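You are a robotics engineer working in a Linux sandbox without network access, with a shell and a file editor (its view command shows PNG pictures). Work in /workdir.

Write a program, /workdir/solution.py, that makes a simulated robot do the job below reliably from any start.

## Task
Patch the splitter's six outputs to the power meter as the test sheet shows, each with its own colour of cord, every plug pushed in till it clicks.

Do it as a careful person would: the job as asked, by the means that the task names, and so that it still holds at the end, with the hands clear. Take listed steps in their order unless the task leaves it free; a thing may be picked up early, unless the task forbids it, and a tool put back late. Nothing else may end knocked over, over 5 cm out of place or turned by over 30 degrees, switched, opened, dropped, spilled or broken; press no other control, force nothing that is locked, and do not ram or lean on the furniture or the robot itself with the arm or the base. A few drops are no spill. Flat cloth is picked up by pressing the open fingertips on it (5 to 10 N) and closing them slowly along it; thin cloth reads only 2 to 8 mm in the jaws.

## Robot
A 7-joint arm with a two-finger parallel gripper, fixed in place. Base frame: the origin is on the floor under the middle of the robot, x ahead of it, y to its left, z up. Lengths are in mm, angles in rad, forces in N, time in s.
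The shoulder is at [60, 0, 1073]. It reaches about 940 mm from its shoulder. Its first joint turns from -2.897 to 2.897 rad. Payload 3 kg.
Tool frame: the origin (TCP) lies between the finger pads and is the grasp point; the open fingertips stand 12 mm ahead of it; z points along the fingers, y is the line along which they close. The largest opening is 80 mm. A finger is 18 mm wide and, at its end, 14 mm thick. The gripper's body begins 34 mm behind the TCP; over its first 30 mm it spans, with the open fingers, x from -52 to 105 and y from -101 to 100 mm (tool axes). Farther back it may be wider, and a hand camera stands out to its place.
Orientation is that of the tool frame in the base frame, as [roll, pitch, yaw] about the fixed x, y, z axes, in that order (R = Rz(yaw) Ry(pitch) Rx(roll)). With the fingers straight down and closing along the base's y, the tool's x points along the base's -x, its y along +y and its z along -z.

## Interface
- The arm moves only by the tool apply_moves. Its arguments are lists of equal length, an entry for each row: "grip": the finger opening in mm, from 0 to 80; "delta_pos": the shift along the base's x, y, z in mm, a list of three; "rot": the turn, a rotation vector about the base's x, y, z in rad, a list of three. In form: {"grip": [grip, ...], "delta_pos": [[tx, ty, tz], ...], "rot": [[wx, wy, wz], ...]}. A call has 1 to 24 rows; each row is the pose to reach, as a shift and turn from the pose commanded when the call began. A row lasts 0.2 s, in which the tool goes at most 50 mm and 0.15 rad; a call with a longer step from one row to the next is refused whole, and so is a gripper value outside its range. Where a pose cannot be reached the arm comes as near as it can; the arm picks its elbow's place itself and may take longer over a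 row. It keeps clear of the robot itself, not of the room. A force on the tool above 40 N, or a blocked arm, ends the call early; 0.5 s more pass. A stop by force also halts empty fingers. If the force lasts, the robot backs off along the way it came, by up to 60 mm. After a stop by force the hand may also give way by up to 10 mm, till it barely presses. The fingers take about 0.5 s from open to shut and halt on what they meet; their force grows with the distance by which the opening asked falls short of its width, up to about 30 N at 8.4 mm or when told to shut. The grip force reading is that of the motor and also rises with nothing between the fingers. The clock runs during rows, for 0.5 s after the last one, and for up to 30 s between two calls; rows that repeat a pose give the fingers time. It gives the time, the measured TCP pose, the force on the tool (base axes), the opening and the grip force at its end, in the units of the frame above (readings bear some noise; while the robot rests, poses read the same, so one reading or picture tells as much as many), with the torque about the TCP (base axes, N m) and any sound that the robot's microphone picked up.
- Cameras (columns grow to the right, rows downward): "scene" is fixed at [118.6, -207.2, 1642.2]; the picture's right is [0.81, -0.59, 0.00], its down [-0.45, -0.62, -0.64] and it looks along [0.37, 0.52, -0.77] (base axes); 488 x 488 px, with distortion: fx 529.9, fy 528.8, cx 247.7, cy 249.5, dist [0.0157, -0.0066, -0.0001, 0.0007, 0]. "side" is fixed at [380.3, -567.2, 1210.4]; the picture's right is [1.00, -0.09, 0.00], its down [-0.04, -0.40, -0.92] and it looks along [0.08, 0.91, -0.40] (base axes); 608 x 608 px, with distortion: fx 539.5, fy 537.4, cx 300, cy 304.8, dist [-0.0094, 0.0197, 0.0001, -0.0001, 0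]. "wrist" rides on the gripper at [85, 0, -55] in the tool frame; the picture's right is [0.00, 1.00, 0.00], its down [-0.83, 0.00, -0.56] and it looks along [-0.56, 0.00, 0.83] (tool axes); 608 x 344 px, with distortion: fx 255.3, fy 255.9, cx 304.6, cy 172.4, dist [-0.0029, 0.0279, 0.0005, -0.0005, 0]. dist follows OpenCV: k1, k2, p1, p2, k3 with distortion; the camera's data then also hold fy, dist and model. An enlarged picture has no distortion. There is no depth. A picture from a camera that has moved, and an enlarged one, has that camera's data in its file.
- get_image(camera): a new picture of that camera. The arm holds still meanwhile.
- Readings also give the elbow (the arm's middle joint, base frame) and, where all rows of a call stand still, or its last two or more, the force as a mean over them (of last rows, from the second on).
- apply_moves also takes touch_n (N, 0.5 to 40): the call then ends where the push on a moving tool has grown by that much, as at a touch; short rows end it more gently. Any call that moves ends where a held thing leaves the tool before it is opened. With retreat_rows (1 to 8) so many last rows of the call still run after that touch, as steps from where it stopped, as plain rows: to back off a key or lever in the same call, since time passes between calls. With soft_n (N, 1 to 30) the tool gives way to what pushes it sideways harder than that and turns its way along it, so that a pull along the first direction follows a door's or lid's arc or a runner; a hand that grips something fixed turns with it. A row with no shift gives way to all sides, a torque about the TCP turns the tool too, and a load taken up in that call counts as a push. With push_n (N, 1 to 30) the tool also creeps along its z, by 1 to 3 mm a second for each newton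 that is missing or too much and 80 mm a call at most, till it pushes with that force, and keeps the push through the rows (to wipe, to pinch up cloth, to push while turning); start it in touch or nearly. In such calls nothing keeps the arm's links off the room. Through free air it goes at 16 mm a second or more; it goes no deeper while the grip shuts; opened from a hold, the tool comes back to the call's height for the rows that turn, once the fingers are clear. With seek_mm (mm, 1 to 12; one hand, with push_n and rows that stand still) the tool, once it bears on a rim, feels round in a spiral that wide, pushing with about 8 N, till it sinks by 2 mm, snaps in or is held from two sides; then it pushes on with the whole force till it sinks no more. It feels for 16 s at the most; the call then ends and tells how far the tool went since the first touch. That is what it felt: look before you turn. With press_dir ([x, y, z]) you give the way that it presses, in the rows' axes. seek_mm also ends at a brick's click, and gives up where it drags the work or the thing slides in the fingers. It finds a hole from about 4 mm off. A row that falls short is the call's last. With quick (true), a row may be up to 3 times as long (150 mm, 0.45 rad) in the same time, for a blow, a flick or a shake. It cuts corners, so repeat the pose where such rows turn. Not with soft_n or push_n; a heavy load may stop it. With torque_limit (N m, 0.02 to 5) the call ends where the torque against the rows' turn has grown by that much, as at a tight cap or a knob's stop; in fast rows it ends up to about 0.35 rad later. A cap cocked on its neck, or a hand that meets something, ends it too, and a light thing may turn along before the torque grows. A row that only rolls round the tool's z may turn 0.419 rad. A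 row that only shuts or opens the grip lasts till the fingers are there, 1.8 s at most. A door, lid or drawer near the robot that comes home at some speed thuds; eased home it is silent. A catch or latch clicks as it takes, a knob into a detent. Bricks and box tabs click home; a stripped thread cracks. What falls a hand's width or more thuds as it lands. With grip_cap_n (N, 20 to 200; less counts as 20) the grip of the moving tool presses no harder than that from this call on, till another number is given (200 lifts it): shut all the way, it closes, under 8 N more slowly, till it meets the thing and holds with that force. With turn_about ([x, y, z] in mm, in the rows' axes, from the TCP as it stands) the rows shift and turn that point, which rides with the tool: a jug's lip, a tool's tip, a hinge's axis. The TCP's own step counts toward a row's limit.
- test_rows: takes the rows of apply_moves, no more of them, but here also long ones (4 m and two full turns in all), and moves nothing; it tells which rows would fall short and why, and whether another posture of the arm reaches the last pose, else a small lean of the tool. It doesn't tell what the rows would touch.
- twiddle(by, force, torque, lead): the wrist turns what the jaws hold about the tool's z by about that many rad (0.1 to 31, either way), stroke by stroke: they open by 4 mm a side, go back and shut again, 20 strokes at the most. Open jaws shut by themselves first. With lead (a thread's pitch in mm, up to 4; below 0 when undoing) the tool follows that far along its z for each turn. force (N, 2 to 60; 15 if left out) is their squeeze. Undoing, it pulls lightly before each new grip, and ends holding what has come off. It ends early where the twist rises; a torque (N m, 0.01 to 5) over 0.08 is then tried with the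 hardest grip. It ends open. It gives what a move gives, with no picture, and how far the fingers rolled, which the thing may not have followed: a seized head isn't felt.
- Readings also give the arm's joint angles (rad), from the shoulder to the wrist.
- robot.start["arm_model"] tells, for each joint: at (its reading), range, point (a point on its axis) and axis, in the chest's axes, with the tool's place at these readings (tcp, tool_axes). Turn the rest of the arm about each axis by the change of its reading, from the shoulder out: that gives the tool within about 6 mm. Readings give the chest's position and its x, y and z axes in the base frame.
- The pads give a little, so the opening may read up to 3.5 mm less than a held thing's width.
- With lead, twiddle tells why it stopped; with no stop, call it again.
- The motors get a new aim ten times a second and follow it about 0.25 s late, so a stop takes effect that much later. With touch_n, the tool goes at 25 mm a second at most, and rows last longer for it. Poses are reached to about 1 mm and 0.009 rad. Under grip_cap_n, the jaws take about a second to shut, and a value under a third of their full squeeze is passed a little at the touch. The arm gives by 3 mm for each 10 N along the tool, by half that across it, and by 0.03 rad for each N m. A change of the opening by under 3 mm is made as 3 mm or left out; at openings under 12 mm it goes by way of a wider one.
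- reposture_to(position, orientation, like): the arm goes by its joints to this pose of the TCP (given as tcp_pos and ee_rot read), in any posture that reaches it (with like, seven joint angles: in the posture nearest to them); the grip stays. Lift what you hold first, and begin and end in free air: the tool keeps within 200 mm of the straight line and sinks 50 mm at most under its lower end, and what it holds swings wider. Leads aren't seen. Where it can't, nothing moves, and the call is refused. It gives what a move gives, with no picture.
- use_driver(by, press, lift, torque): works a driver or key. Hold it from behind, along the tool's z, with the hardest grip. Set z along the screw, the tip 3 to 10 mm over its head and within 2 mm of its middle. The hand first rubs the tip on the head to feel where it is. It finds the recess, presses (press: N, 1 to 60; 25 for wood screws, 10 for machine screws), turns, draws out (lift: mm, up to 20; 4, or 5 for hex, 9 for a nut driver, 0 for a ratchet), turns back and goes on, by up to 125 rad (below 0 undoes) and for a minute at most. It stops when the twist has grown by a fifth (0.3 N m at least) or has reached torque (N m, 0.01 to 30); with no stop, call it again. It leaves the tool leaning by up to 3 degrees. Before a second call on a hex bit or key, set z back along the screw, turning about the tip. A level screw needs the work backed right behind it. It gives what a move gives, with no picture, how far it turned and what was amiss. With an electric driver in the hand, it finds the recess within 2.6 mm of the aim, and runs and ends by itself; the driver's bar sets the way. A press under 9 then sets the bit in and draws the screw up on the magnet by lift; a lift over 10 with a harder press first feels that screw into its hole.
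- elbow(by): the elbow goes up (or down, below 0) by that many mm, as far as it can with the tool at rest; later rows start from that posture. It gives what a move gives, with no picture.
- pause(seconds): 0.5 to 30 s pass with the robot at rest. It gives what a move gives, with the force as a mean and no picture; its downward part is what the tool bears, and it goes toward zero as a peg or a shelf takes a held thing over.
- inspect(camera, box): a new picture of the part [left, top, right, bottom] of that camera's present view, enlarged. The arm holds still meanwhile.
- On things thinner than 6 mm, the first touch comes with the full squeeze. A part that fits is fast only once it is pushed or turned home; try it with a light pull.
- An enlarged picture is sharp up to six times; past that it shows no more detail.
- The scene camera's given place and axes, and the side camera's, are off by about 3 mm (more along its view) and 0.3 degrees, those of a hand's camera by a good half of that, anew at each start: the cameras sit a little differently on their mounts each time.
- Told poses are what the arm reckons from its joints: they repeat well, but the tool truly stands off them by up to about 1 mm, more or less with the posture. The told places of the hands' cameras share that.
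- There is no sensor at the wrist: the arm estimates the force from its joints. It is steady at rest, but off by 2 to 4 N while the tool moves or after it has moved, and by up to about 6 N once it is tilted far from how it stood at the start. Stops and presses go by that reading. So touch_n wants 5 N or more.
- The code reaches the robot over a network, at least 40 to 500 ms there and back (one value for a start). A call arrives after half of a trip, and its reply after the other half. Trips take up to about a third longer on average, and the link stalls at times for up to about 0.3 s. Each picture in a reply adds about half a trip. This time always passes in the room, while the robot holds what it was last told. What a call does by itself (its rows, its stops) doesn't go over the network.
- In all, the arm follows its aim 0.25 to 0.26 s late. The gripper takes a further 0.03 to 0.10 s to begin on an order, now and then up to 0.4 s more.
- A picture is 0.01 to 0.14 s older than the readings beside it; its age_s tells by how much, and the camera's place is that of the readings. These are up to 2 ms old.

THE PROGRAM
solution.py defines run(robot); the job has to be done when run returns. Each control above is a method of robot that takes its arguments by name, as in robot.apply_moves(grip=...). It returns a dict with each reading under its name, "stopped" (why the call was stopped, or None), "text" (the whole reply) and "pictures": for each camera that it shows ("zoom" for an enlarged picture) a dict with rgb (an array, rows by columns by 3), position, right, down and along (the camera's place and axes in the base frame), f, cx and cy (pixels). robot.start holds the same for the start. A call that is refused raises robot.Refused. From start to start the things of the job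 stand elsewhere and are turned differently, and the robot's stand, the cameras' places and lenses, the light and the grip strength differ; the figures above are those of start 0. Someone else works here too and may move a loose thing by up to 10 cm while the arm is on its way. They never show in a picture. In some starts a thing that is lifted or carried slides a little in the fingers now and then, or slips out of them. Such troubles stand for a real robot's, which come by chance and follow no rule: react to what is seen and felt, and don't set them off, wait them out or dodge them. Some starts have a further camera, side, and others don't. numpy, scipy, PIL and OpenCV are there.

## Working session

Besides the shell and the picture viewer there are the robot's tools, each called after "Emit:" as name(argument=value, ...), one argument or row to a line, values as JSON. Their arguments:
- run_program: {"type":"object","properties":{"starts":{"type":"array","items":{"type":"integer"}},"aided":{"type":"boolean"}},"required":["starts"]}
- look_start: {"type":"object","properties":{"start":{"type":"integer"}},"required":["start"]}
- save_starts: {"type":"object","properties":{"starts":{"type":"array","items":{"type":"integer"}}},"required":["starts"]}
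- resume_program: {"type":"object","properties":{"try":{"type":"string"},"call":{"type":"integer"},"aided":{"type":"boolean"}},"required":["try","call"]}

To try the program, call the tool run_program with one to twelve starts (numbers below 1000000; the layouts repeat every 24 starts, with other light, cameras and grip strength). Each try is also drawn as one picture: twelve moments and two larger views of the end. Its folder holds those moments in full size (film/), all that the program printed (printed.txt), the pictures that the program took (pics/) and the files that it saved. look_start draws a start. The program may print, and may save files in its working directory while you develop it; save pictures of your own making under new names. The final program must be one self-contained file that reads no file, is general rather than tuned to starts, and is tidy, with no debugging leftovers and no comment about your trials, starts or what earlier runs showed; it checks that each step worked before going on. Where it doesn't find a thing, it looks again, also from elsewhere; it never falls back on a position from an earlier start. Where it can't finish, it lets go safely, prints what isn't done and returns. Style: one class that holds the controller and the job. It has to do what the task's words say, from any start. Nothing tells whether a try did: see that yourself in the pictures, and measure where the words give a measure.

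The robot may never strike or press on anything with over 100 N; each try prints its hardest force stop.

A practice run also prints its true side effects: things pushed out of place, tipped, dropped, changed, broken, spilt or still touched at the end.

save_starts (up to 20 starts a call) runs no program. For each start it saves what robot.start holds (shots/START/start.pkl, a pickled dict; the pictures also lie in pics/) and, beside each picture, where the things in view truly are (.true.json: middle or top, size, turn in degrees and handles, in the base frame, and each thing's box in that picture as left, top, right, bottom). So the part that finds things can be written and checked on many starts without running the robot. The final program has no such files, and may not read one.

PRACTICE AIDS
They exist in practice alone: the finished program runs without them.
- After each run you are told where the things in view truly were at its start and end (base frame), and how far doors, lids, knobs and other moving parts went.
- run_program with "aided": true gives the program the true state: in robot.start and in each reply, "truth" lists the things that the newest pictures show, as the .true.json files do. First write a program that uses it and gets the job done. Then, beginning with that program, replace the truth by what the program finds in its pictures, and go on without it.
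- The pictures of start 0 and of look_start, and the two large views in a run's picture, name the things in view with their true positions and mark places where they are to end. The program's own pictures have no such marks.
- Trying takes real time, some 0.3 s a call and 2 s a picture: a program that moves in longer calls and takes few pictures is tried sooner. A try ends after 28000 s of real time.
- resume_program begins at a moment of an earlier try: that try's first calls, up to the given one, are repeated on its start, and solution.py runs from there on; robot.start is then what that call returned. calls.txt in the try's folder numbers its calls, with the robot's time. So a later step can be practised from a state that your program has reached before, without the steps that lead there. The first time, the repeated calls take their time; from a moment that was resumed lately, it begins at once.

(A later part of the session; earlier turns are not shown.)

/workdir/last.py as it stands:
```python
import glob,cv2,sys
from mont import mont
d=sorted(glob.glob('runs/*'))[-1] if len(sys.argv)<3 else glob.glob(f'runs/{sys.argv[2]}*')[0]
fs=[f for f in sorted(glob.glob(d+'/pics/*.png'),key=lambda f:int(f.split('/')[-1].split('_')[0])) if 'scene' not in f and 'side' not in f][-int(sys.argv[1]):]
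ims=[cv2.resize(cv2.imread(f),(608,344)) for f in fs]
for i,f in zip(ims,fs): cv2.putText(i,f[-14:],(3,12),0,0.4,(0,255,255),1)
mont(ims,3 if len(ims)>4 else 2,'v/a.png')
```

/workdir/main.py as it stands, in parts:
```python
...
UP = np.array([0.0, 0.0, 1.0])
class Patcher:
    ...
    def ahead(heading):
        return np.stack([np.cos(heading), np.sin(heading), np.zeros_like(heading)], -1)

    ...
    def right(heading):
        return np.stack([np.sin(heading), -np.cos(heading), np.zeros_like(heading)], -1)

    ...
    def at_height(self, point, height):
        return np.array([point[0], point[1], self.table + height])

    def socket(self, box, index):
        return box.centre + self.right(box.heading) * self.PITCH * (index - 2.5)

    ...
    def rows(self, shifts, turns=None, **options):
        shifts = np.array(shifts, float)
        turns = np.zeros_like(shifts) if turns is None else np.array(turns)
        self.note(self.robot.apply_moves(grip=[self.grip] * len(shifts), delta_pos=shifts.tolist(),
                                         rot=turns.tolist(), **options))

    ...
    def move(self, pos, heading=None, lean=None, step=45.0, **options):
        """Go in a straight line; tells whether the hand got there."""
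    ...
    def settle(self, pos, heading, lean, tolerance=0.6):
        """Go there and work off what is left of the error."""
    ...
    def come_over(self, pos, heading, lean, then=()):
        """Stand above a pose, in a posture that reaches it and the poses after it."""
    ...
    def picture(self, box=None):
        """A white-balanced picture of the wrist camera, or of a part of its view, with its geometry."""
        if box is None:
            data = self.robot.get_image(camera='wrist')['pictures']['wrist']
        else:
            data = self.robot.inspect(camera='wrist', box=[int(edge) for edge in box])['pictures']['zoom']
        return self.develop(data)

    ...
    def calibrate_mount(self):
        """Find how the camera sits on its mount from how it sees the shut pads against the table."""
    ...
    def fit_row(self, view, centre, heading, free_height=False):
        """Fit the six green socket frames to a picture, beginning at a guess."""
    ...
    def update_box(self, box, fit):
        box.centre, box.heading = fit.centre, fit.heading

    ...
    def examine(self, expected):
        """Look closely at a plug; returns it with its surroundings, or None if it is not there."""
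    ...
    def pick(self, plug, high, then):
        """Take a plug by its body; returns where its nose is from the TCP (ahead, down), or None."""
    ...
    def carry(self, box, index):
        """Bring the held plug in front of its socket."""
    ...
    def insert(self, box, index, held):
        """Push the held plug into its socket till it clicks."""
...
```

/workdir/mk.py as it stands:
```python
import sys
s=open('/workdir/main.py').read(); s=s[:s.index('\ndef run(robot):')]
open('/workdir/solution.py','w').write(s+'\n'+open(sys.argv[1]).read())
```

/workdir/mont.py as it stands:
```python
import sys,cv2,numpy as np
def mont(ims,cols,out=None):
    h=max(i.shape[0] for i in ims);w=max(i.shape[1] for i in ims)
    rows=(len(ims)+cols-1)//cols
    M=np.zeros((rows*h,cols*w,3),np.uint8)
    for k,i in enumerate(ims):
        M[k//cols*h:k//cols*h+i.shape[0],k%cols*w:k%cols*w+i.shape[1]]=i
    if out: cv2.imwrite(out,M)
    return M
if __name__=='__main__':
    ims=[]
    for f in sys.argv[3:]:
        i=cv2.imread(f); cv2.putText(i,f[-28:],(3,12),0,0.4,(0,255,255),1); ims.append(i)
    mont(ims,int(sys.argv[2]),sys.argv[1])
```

Emit:
resume_program(
  try="runs/025_start4",
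  call=41,
)

```text
start 4: the program ran to its end; ended at 102 s after 26 calls; force stops 2, the hardest at 40 N; side effects: none; picture: runs/028_start4/film.png
truly, at the start (base frame, mm): blue patch cord middle [430.0, 370.0, 742.0]; blue plug middle [417.0, 668.0, 744.0], turned 2.0 degrees; blue plug middle [442.0, 72.0, 744.0], turned -178.0 degrees; orange patch cord middle [328.0, 275.0, 742.0]; orange plug middle [313.0, 573.0, 744.0], turned 3.0 degrees; orange plug middle [344.0, -23.0, 744.0], turned -177.0 degrees; green patch cord middle [559.0, 355.0, 742.0]; green plug middle [602.0, 650.0, 744.0], turned -8.0 degrees; green plug middle [514.0, 60.0, 744.0], turned 173.0 degrees; brown patch cord middle [401.0, 265.0, 742.0]; brown plug middle [360.0, 560.0, 744.0], turned 8.0 degrees; brown plug middle [441.0, -31.0, 744.0], turned -172.0 degrees; red patch cord middle [518.0, 209.0, 742.0]; red plug middle [480.0, 505.0, 744.0], turned 8.0 degrees; red plug middle [563.0, -86.0, 744.0], turned -172.0 degrees; yellow patch cord middle [352.0, 395.0, 742.0]
truly, at the end (base frame, mm): blue patch cord middle [374.0, 378.0, 742.0]; blue plug middle [418.0, 670.0, 744.0], turned -5.0 degrees; blue plug middle [413.0, 102.0, 744.0], turned -140.0 degrees; orange patch cord middle [324.0, 275.0, 742.0]; orange plug middle [313.0, 573.0, 744.0], turned 3.0 degrees; orange plug middle [344.0, -23.0, 744.0], turned -177.0 degrees; green patch cord middle [464.0, 453.0, 742.0]; green plug middle [643.0, 604.0, 744.0], turned -12.0 degrees; green plug middle [417.0, 214.0, 744.0], turned 180.0 degrees; brown patch cord middle [364.0, 268.0, 742.0]; brown plug middle [360.0, 560.0, 744.0], turned 8.0 degrees; brown plug middle [435.0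, -12.0, 744.0], turned -159.0 degrees; red patch cord middle [419.0, 313.0, 742.0]; red plug middle [456.0, 586.0, 744.0], turned -37.0 degrees; red plug middle [504.0, 33.0, 744.0], turned -156.0 degrees; yellow patch cord middle [342.0, 395.0, 742.0]
1 [-0.1  1.1  4. ] [-14.3  -1.   -1.1] None None
2 [8.9 1.9 9.4] [-16.4   1.3   0.1] None None
3 [14.3  2.2 10.8] [-17.8   2.9  -0.1] None None
4 [20.8 -0.2 13.4] [-14.1   2.2  -3.6] None None
5 [24.8  2.4 15.4] [-14.4   2.2  -3.1] None None
6 [30.1  1.9 18. ] [-15.1   2.4   0.1] None None
7 [32.7  2.2 19.1] [-0.2  0.  -0.6] stopped in row 4: the force on the tool passed its limit at 40 N (the readings are from after the stop); the commanded pose is now the measured one None
8 [34.1  4.6 19.1] [-16.9  -2.6   5.3] None None
1 [34.   4.8 19.1] [-21.6  -5.4  15.9] None None
2 [34.   5.8 18.6] [-2.6 -0.2  1.6] stopped in row 4: the force on the tool passed its limit at 40 N (the readings are from after the stop); the commanded pose is now the measured one None
3 [34.1  5.5 11. ] [-3.7 -1.1  0.1] None None
None
[585.77514717 441.0540811  782.        ] -1.424180006457165
```

```bash
cd /workdir; python3 last.py 6
```

```text
(no output)
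```

View /workdir/v/a.png

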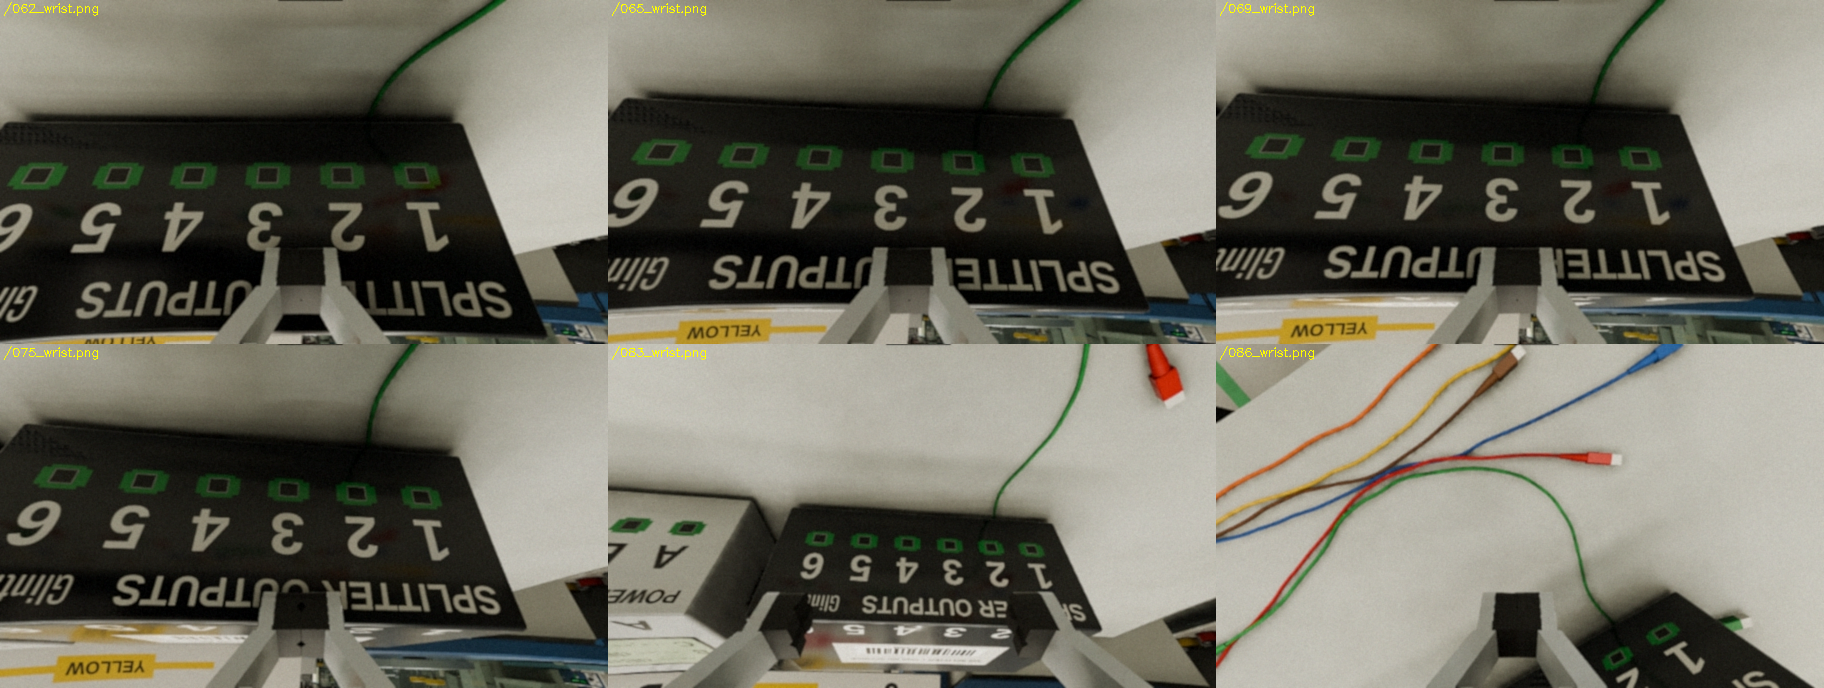

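```bash
cd /workdir; cat > exp2.py <<'E'

def run(robot):
    P = Patcher(robot)
    P.boxes = [SimpleNamespace(centre=np.array([559.5, 441.5, 782]), heading=np.radians(4)), SimpleNamespace(centre=np.array([577.7, 163.2, 782]), heading=np.radians(-2.5))]
    P.table = 740.0
    P.mount = np.array([2.1, 1.5, 1.8])
    P.sheet = {'blue': (0, 2), 'orange': (1, 0), 'green': (2, 4), 'brown': (3, 1), 'red': (4, 5), 'yellow': (5, 3)}
    box = P.boxes[0]
    h = box.heading
    fw = P.ahead(h)
    touch = P.at_height(box.centre + P.right(h) * 0 - fw * 14, 66)
    P.grip = 0.0
    P.come_over(touch - fw * 20, h, P.LEAN)
    P.move(touch - fw * 20)
    print('rest', P.force)
    P.move(touch + fw * 5, step=3, touch_n=5)
    start = P.pos
    P.move(start + fw * 4, step=2)
    print('pressed', (P.pos - start).round(1), P.force)
    for t in (5, 8):
        P.move(P.at_height(start + fw * 4, 96), step=5, touch_n=t)
        print('up', t, (P.pos - start).round(1), P.force, P.reply['stopped'])
        P.move(start + fw * 4, step=5, touch_n=t)
        print('down', t, (P.pos - start).round(1), P.force, P.reply['stopped'])
    P.move(P.pos - fw * 40)
    plug = P.examine(SimpleNamespace(colour='blue', centre=np.array([418., 670, 744])))
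    held = P.pick(plug, False, [])
    print(P.carry(box, 0), P.insert(box, 0, held))
    start = P.pos
    for k in range(1, 6):
        P.move(start + fw * 2 + UP * 3 * k, step=1.5)
        print('lift', (P.pos - start).round(1), P.force, P.reply['torque'], P.reply['stopped'], P.reply.get('heard'), P.reply['grip_width'])
        if k in (2, 5):
            fit = P.fit_row(P.picture(), box.centre, box.heading, True)
            print((fit.centre - box.centre).round(1), fit.score)
E
python3 mk.py exp2.py
```

```text
(no output)
```

Emit:
resume_program(
  try="runs/025_start4",
  call=41,
)

```text
start 4: the program ran to its end; ended at 153 s after 47 calls; force stops 0; side effects: patch blue a is still touched; picture: runs/029_start4/film.png
truly, at the start (base frame, mm): blue patch cord middle [430.0, 370.0, 742.0]; blue plug middle [417.0, 668.0, 744.0], turned 2.0 degrees; blue plug middle [442.0, 72.0, 744.0], turned -178.0 degrees; orange patch cord middle [328.0, 275.0, 742.0]; orange plug middle [313.0, 573.0, 744.0], turned 3.0 degrees; orange plug middle [344.0, -23.0, 744.0], turned -177.0 degrees; green patch cord middle [559.0, 355.0, 742.0]; green plug middle [602.0, 650.0, 744.0], turned -8.0 degrees; green plug middle [514.0, 60.0, 744.0], turned 173.0 degrees; brown patch cord middle [401.0, 265.0, 742.0]; brown plug middle [360.0, 560.0, 744.0], turned 8.0 degrees; brown plug middle [441.0, -31.0, 744.0], turned -172.0 degrees; red patch cord middle [518.0, 209.0, 742.0]; red plug middle [480.0, 505.0, 744.0], turned 8.0 degrees; red plug middle [563.0, -86.0, 744.0], turned -172.0 degrees; yellow patch cord middle [352.0, 395.0, 742.0]
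truly, at the end (base frame, mm): blue patch cord middle [388.0, 335.0, 755.0]; blue plug middle [538.0, 539.0, 800.0], turned -84.0 degrees; blue plug middle [427.0, 73.0, 744.0], turned -136.0 degrees; orange patch cord middle [324.0, 275.0, 742.0]; orange plug middle [313.0, 573.0, 744.0], turned 3.0 degrees; orange plug middle [344.0, -23.0, 744.0], turned -177.0 degrees; green patch cord middle [448.0, 457.0, 742.0]; green plug middle [609.0, 596.0, 744.0], turned -15.0 degrees; green plug middle [417.0, 214.0, 744.0], turned 180.0 degrees; brown patch cord middle [361.0, 268.0, 742.0]; brown plug middle [360.0, 560.0, 744.0], turned 6.0 degrees; brown plug middle [435.0, -13.0, 744.0], turned -158.0 degrees; red patch cord middle [418.0, 313.0, 742.0]; red plug middle [454.0, 585.0, 744.0], turned -40.0 degrees; red plug middle [504.0, 33.0, 744.0], turned -155.0 degrees; yellow patch cord middle [339.0, 395.0, 742.0]
rest [ 1.5  0.1 -0.4]
pressed [0.  0.5 0.2] [-11.5  -0.6  -1. ]
up 5 [0.  0.3 7.8] [-0.7  0.  -1.3] stopped in row 3: the force on the tool changed by as much as was asked; the commanded pose now lies on the row's line, as far along as the tool got
down 5 [0.  0.8 5.9] [-1.2  0.  -0.8] stopped in row 2: the force on the tool changed by as much as was asked; the commanded pose now lies on the row's line, as far along as the tool got
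up 8 [-0.2  0.8 12.4] [-3.4  0.3 -0.4] stopped in row 3: the force on the tool changed by as much as was asked; the commanded pose now lies on the row's line, as far along as the tool got
down 8 [-0.1  1.2  7.8] [ 0.5 -0.2 -1. ] stopped in row 3: the force on the tool changed by as much as was asked; the commanded pose now lies on the row's line, as far along as the tool got
pick blue deep 0.1 8.2
refit [-7.6  4.9  0. ] 1.5 24.1
   press -5.4 -0.8 None
   press -3.0 -1.0 None
   press -0.7 1.5 None
   press 0.4 3.2 None
   press 1.9 5.9 None
   press 2.9 8.9 None
   press 3.4 11.5 None
   press 5.3 12.0 None
   seek [9.2 0.2 0.4] None None
   press 9.6 10.8 None
insert False lateral 0.5 z 0.5
True False
lift [0.1 0.  0.4] [-1.5  3.  -8.9] [-0.08, 0.23, 0.15] None None 8.2
lift [1.  0.3 3.2] [ -4.7   2.9 -12.1] [-0.11, 0.29, 0.03] None None 8.2
[ 6.6 -0.1  0.5] 15.932285234525796
lift [2.9 0.3 8.9] [ -1.8   2.9 -12.6] [-0.1, 0.37, 0.0] None None 8.2
lift [ 3.  -0.7 12.4] [ -0.5   2.8 -12.9] [-0.13, 0.37, 0.01] None None 8.2
lift [ 4.8 -0.7 18.1] [  3.    0.2 -13.2] [-0.16, 0.2, 0.05] None None 8.2
[10.  -0.8 13.1] 16.957992556634633
```

```bash
cd /workdir; python3 last.py 4
```

```text
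(no output)
```

View /workdir/v/a.png

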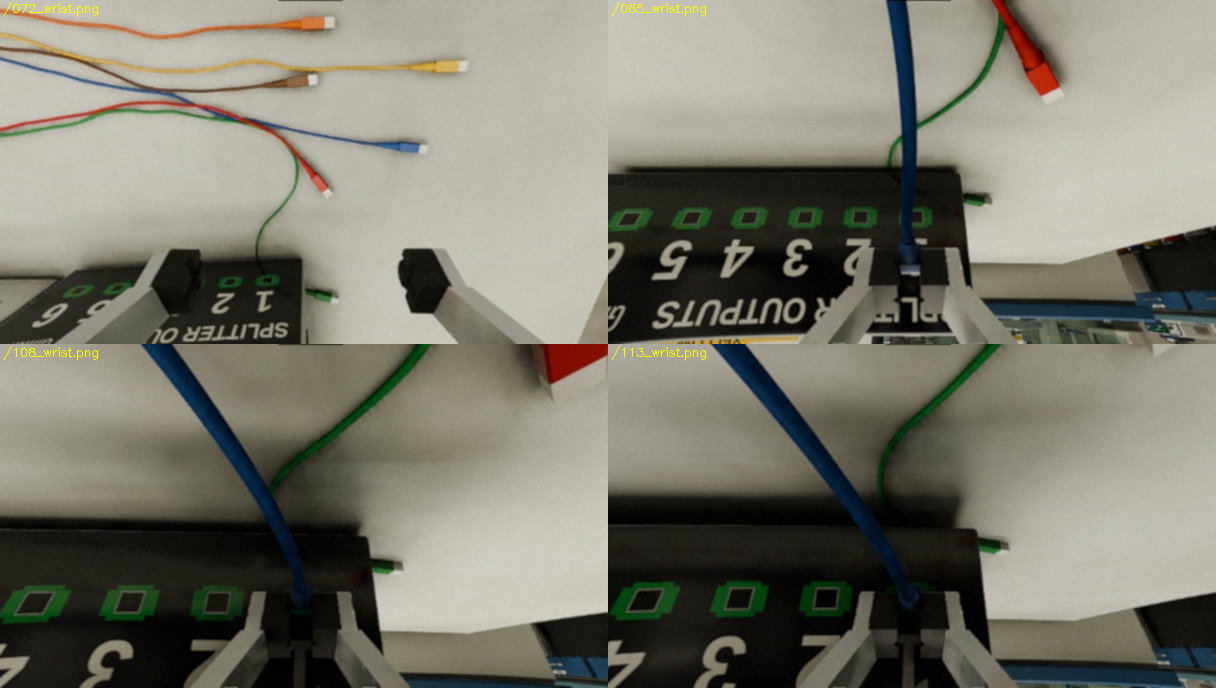

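```bash
cd /workdir; grep -n get_image runs/029_start4/calls.txt; cat > exp2.py <<'E'

def run(robot):
    P = Patcher(robot)
    P.boxes = [SimpleNamespace(centre=np.array([555., 444.6, 782]), heading=np.radians(4)), SimpleNamespace(centre=np.array([577.7, 163.2, 782]), heading=np.radians(-2.5))]
    P.table = 740.0
    P.mount = np.array([2.1, 1.5, 1.8])
    P.grip = 0.0
    box = P.boxes[0]
    fit = P.fit_row(P.picture(), box.centre, box.heading, True)
    print(fit.centre.round(1), np.degrees(fit.heading), fit.score)
    P.update_box(box, fit)
    fw = P.ahead(box.heading)
    mouth = P.socket(box, 0) - fw * 25 + UP * 10.8
    end = mouth + fw * 7.7
    P.move(mouth - fw * 12, box.heading, P.LEAN, step=12)
    P.settle(mouth - fw * 4, box.heading, P.LEAN, 0.5)
    rest = P.force
    def show(tag):
        d = P.pos - end; f = rest - P.force
        print(tag, round(d @ fw, 1), round(d @ P.right(box.heading), 1), round(d[2], 1), 'F', round(f @ fw, 1), round(f @ P.right(box.heading), 1), round(f[2], 1), P.reply.get('heard'))
    P.rows(np.outer([2, 4, 5, 5], fw)); show('in')
    for k in range(8):
        P.rows([fw * 1.0, fw * 2.0, fw * 2.0]); show('press')
        if (rest - P.force) @ fw > 7: break
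    P.rows([-UP * 1.5, -UP * 3, -UP * 3]); show('down')
    for k in range(9):
        P.rows([fw * 1.0, fw * 2.0, fw * 2.0]); show('press')
        if P.reply.get('heard'): break
    fit = P.fit_row(P.picture(), box.centre, box.heading, True)
    print((P.socket(fit, 0) - P.socket(box, 0)).round(1), fit.score)
E
python3 mk.py exp2.py
```

```text
2:2 2.1 s get_image
4:4 5.6 s get_image
6:6 8.4 s get_image
8:8 11.0 s get_image
23:23 36.2 s get_image
25:25 38.6 s get_image
39:39 67.1 s get_image
41:41 69.1 s get_image
55:55 87.2 s get_image
65:65 109.4 s get_image
84:84 147.9 s get_image
88:88 153.0 s get_image
```

Emit:
resume_program(
  try="runs/029_start4",
  call=64,
)

```text
start 4: the program ran to its end; ended at 129 s after 17 calls; force stops 0; side effects: patch splitter is still touched; patch blue a is still touched; picture: runs/030_start4/film.png
truly, at the start (base frame, mm): blue patch cord middle [430.0, 370.0, 742.0]; blue plug middle [417.0, 668.0, 744.0], turned 2.0 degrees; blue plug middle [442.0, 72.0, 744.0], turned -178.0 degrees; orange patch cord middle [328.0, 275.0, 742.0]; orange plug middle [313.0, 573.0, 744.0], turned 3.0 degrees; orange plug middle [344.0, -23.0, 744.0], turned -177.0 degrees; green patch cord middle [559.0, 355.0, 742.0]; green plug middle [602.0, 650.0, 744.0], turned -8.0 degrees; green plug middle [514.0, 60.0, 744.0], turned 173.0 degrees; brown patch cord middle [401.0, 265.0, 742.0]; brown plug middle [360.0, 560.0, 744.0], turned 8.0 degrees; brown plug middle [441.0, -31.0, 744.0], turned -172.0 degrees; red patch cord middle [518.0, 209.0, 742.0]; red plug middle [480.0, 505.0, 744.0], turned 8.0 degrees; red plug middle [563.0, -86.0, 744.0], turned -172.0 degrees; yellow patch cord middle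 [352.0, 395.0, 742.0]
truly, at the end (base frame, mm): blue patch cord middle [388.0, 338.0, 748.0]; blue plug middle [541.0, 544.0, 780.0], turned -85.0 degrees; blue plug middle [427.0, 74.0, 744.0], turned -138.0 degrees; orange patch cord middle [324.0, 275.0, 742.0]; orange plug middle [313.0, 573.0, 744.0], turned 3.0 degrees; orange plug middle [344.0, -23.0, 744.0], turned -177.0 degrees; green patch cord middle [450.0, 457.0, 742.0]; green plug middle [614.0, 597.0, 744.0], turned -10.0 degrees; green plug middle [417.0, 214.0, 744.0], turned 180.0 degrees; brown patch cord middle [361.0, 268.0, 742.0]; brown plug middle [360.0, 560.0, 744.0], turned 7.0 degrees; brown plug middle [435.0, -13.0, 744.0], turned -158.0 degrees; red patch cord middle [418.0, 313.0, 742.0]; red plug middle [453.0, 585.0, 744.0], turned -41.0 degrees; red plug middle [504.0, 33.0, 744.0], turned -156.0 degrees; yellow patch cord middle [339.0, 395.0, 742.0]
[556.7 444.6 779.9] 3.9351042580123026 27.644361742964712
in -6.9 -0.0 0.8 F 3.6 -0.3 -1.5 None
press -6.3 -0.2 0.7 F 5.7 -0.6 -1.7 None
press -5.4 -0.1 0.7 F 9.4 -1.3 -2.2 None
down -5.0 -0.4 0.4 F 9.1 -2.8 -7.0 None
press -4.7 -0.7 0.2 F 15.0 -5.0 -7.8 None
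press -3.7 -1.1 -0.7 F 15.4 -3.9 -6.2 None
press -2.4 -1.4 -0.9 F 16.4 -3.0 -5.7 None
press 0.4 -2.3 -1.3 F 13.5 -0.2 -4.8 None
press 1.8 -2.8 -1.2 F 14.5 -0.6 -5.1 None
press 2.6 -3.3 -1.2 F 16.1 0.1 -5.4 None
press 4.8 -3.9 -0.9 F 16.8 1.8 -4.8 None
press 6.5 -4.1 -1.2 F 17.5 3.2 -5.5 None
press 9.3 -4.9 -0.9 F 14.8 4.2 -5.7 None
[9.  6.3 0.7] 14.96241379027374
```

```bash
cd /workdir; cat > exp2.py <<'E'

def run(robot):
    P = Patcher(robot)
    P.boxes = [SimpleNamespace(centre=np.array([555., 444.6, 782]), heading=np.radians(4)), SimpleNamespace(centre=np.array([573.7, 166.2, 782]), heading=np.radians(-2.5))]
    P.table = 740.0
    P.calibrate_mount()
    P.table = 740.0
    P.sheet = {'blue': (0, 2), 'orange': (1, 0), 'green': (2, 4), 'brown': (3, 1), 'red': (4, 5), 'yellow': (5, 3)}
    box = P.boxes[0]
    plug = P.examine(SimpleNamespace(colour='blue', centre=np.array([418., 670, 744])))
    print(plug.centre, np.degrees(plug.heading))
    plug.centre = plug.centre - P.ahead(plug.heading) * 3
    held = P.pick(plug, False, [])
    z = P.pos[2] + 38
    print(held, P.pos, P.carry(box, 0))
    fit = P.fit_row(P.picture(), box.centre, box.heading, True)
    print(fit.centre.round(1), np.degrees(fit.heading), fit.score)
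    P.update_box(box, fit)
    fw = P.ahead(box.heading)
    mouth = P.socket(box, 0) - fw * (held.nose + 3)
    mouth[2] = z
    end = mouth + fw * 7.7
    P.move(mouth - fw * 12, box.heading, P.LEAN, step=12)
    P.settle(mouth - fw * 4, box.heading, P.LEAN, 0.5)
    rest = P.force
    def show(tag):
        d = P.pos - end; f = rest - P.force
        print(tag, round(d @ fw, 1), round(d @ P.right(box.heading), 1), round(d[2], 1), 'F', round(f @ fw, 1), round(f @ P.right(box.heading), 1), round(f[2], 1), P.reply.get('heard'))
    P.rows(np.outer([2, 4, 5, 5], fw)); show('in')
    for k in range(9):
        P.rows([fw * 1.0, fw * 2.0, fw * 2.0]); show('press')
        if P.reply.get('heard'): break
    fit = P.fit_row(P.picture(), box.centre, box.heading, True)
    print((P.socket(fit, 0) - P.socket(box, 0)).round(1), fit.score, P.pos, P.socket(fit, 0))
E
python3 mk.py exp2.py
```

```text
(no output)
```

Emit:
resume_program(
  try="runs/025_start4",
  call=41,
)

```text
start 4: the program ran to its end; ended at 111 s after 29 calls; force stops 0; side effects: patch blue a is still touched; picture: runs/031_start4/film.png
truly, at the start (base frame, mm): blue patch cord middle [430.0, 370.0, 742.0]; blue plug middle [417.0, 668.0, 744.0], turned 2.0 degrees; blue plug middle [442.0, 72.0, 744.0], turned -178.0 degrees; orange patch cord middle [328.0, 275.0, 742.0]; orange plug middle [313.0, 573.0, 744.0], turned 3.0 degrees; orange plug middle [344.0, -23.0, 744.0], turned -177.0 degrees; green patch cord middle [559.0, 355.0, 742.0]; green plug middle [602.0, 650.0, 744.0], turned -8.0 degrees; green plug middle [514.0, 60.0, 744.0], turned 173.0 degrees; brown patch cord middle [401.0, 265.0, 742.0]; brown plug middle [360.0, 560.0, 744.0], turned 8.0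 degrees; brown plug middle [441.0, -31.0, 744.0], turned -172.0 degrees; red patch cord middle [518.0, 209.0, 742.0]; red plug middle [480.0, 505.0, 744.0], turned 8.0 degrees; red plug middle [563.0, -86.0, 744.0], turned -172.0 degrees; yellow patch cord middle [352.0, 395.0, 742.0]
truly, at the end (base frame, mm): blue patch cord middle [383.0, 339.0, 749.0]; blue plug middle [531.0, 538.0, 782.0], turned -86.0 degrees; blue plug middle [424.0, 78.0, 744.0], turned -134.0 degrees; orange patch cord middle [324.0, 275.0, 742.0]; orange plug middle [313.0, 573.0, 744.0], turned 3.0 degrees; orange plug middle [344.0, -23.0, 744.0], turned -177.0 degrees; green patch cord middle [447.0, 457.0, 742.0]; green plug middle [602.0, 594.0, 744.0], turned -13.0 degrees; green plug middle [417.0, 214.0, 744.0], turned 180.0 degrees; brown patch cord middle [362.0, 268.0, 742.0]; brown plug middle [360.0, 560.0, 744.0], turned 7.0 degrees; brown plug middle [435.0, -13.0, 744.0], turned -158.0 degrees; red patch cord middle [418.0, 314.0, 742.0]; red plug middle [452.0, 585.0, 744.0], turned -44.0 degrees; red plug middle [504.0, 33.0, 744.0], turned -156.0 degrees; yellow patch cord middle [341.0, 395.0, 742.0]
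pads [ 73.6  45.6 224.2] mount [1.67 1.51 1.56]
table 738.06
[417.29021504 670.88712081 744.        ] 84.00000000000001
pick blue deep 0.3 8.2
namespace(nose=np.float64(25.13728008344435), drop=np.float64(10.777992787916332)) [417.6 667.7 755.1] True
[556.4 444.5 780.4] 4.054628782804617 28.663823724535543
in -6.9 -0.2 -0.4 F 2.3 1.2 2.0 None
press -5.7 -0.1 -0.3 F 4.0 1.2 2.6 None
press -4.7 -0.0 -0.3 F 7.5 0.4 2.1 None
press -3.9 -0.1 0.0 F 10.4 -0.1 1.8 None
press -2.9 -0.2 -0.2 F 12.1 -1.4 1.6 None
press -0.1 -0.3 -0.1 F 12.8 -1.6 1.9 snap
[-1.3  0.3  0.7] 16.003721678651438 [529.2 538.1 793. ] [548.40452147 539.54477367 781.02646712]
```

```bash
cd /workdir; python3 - <<'E'
import glob,cv2
from mont import mont
ims=[]
for s in (2,14,20,27,30,33):
    fs=sorted(glob.glob(f'runs/022_start{s}/pics/*wrist.png')); ims.append(cv2.rotate(cv2.imread(fs[4]),cv2.ROTATE_180))
for s,k in ((14,2),(14,3),(30,2)):
    fs=sorted(glob.glob(f'runs/022_start{s}/pics/*wrist.png')); ims.append(cv2.rotate(cv2.imread(fs[k]),cv2.ROTATE_180))
mont(ims,3,'v/a.png')
E
```

```text
(no output)
```

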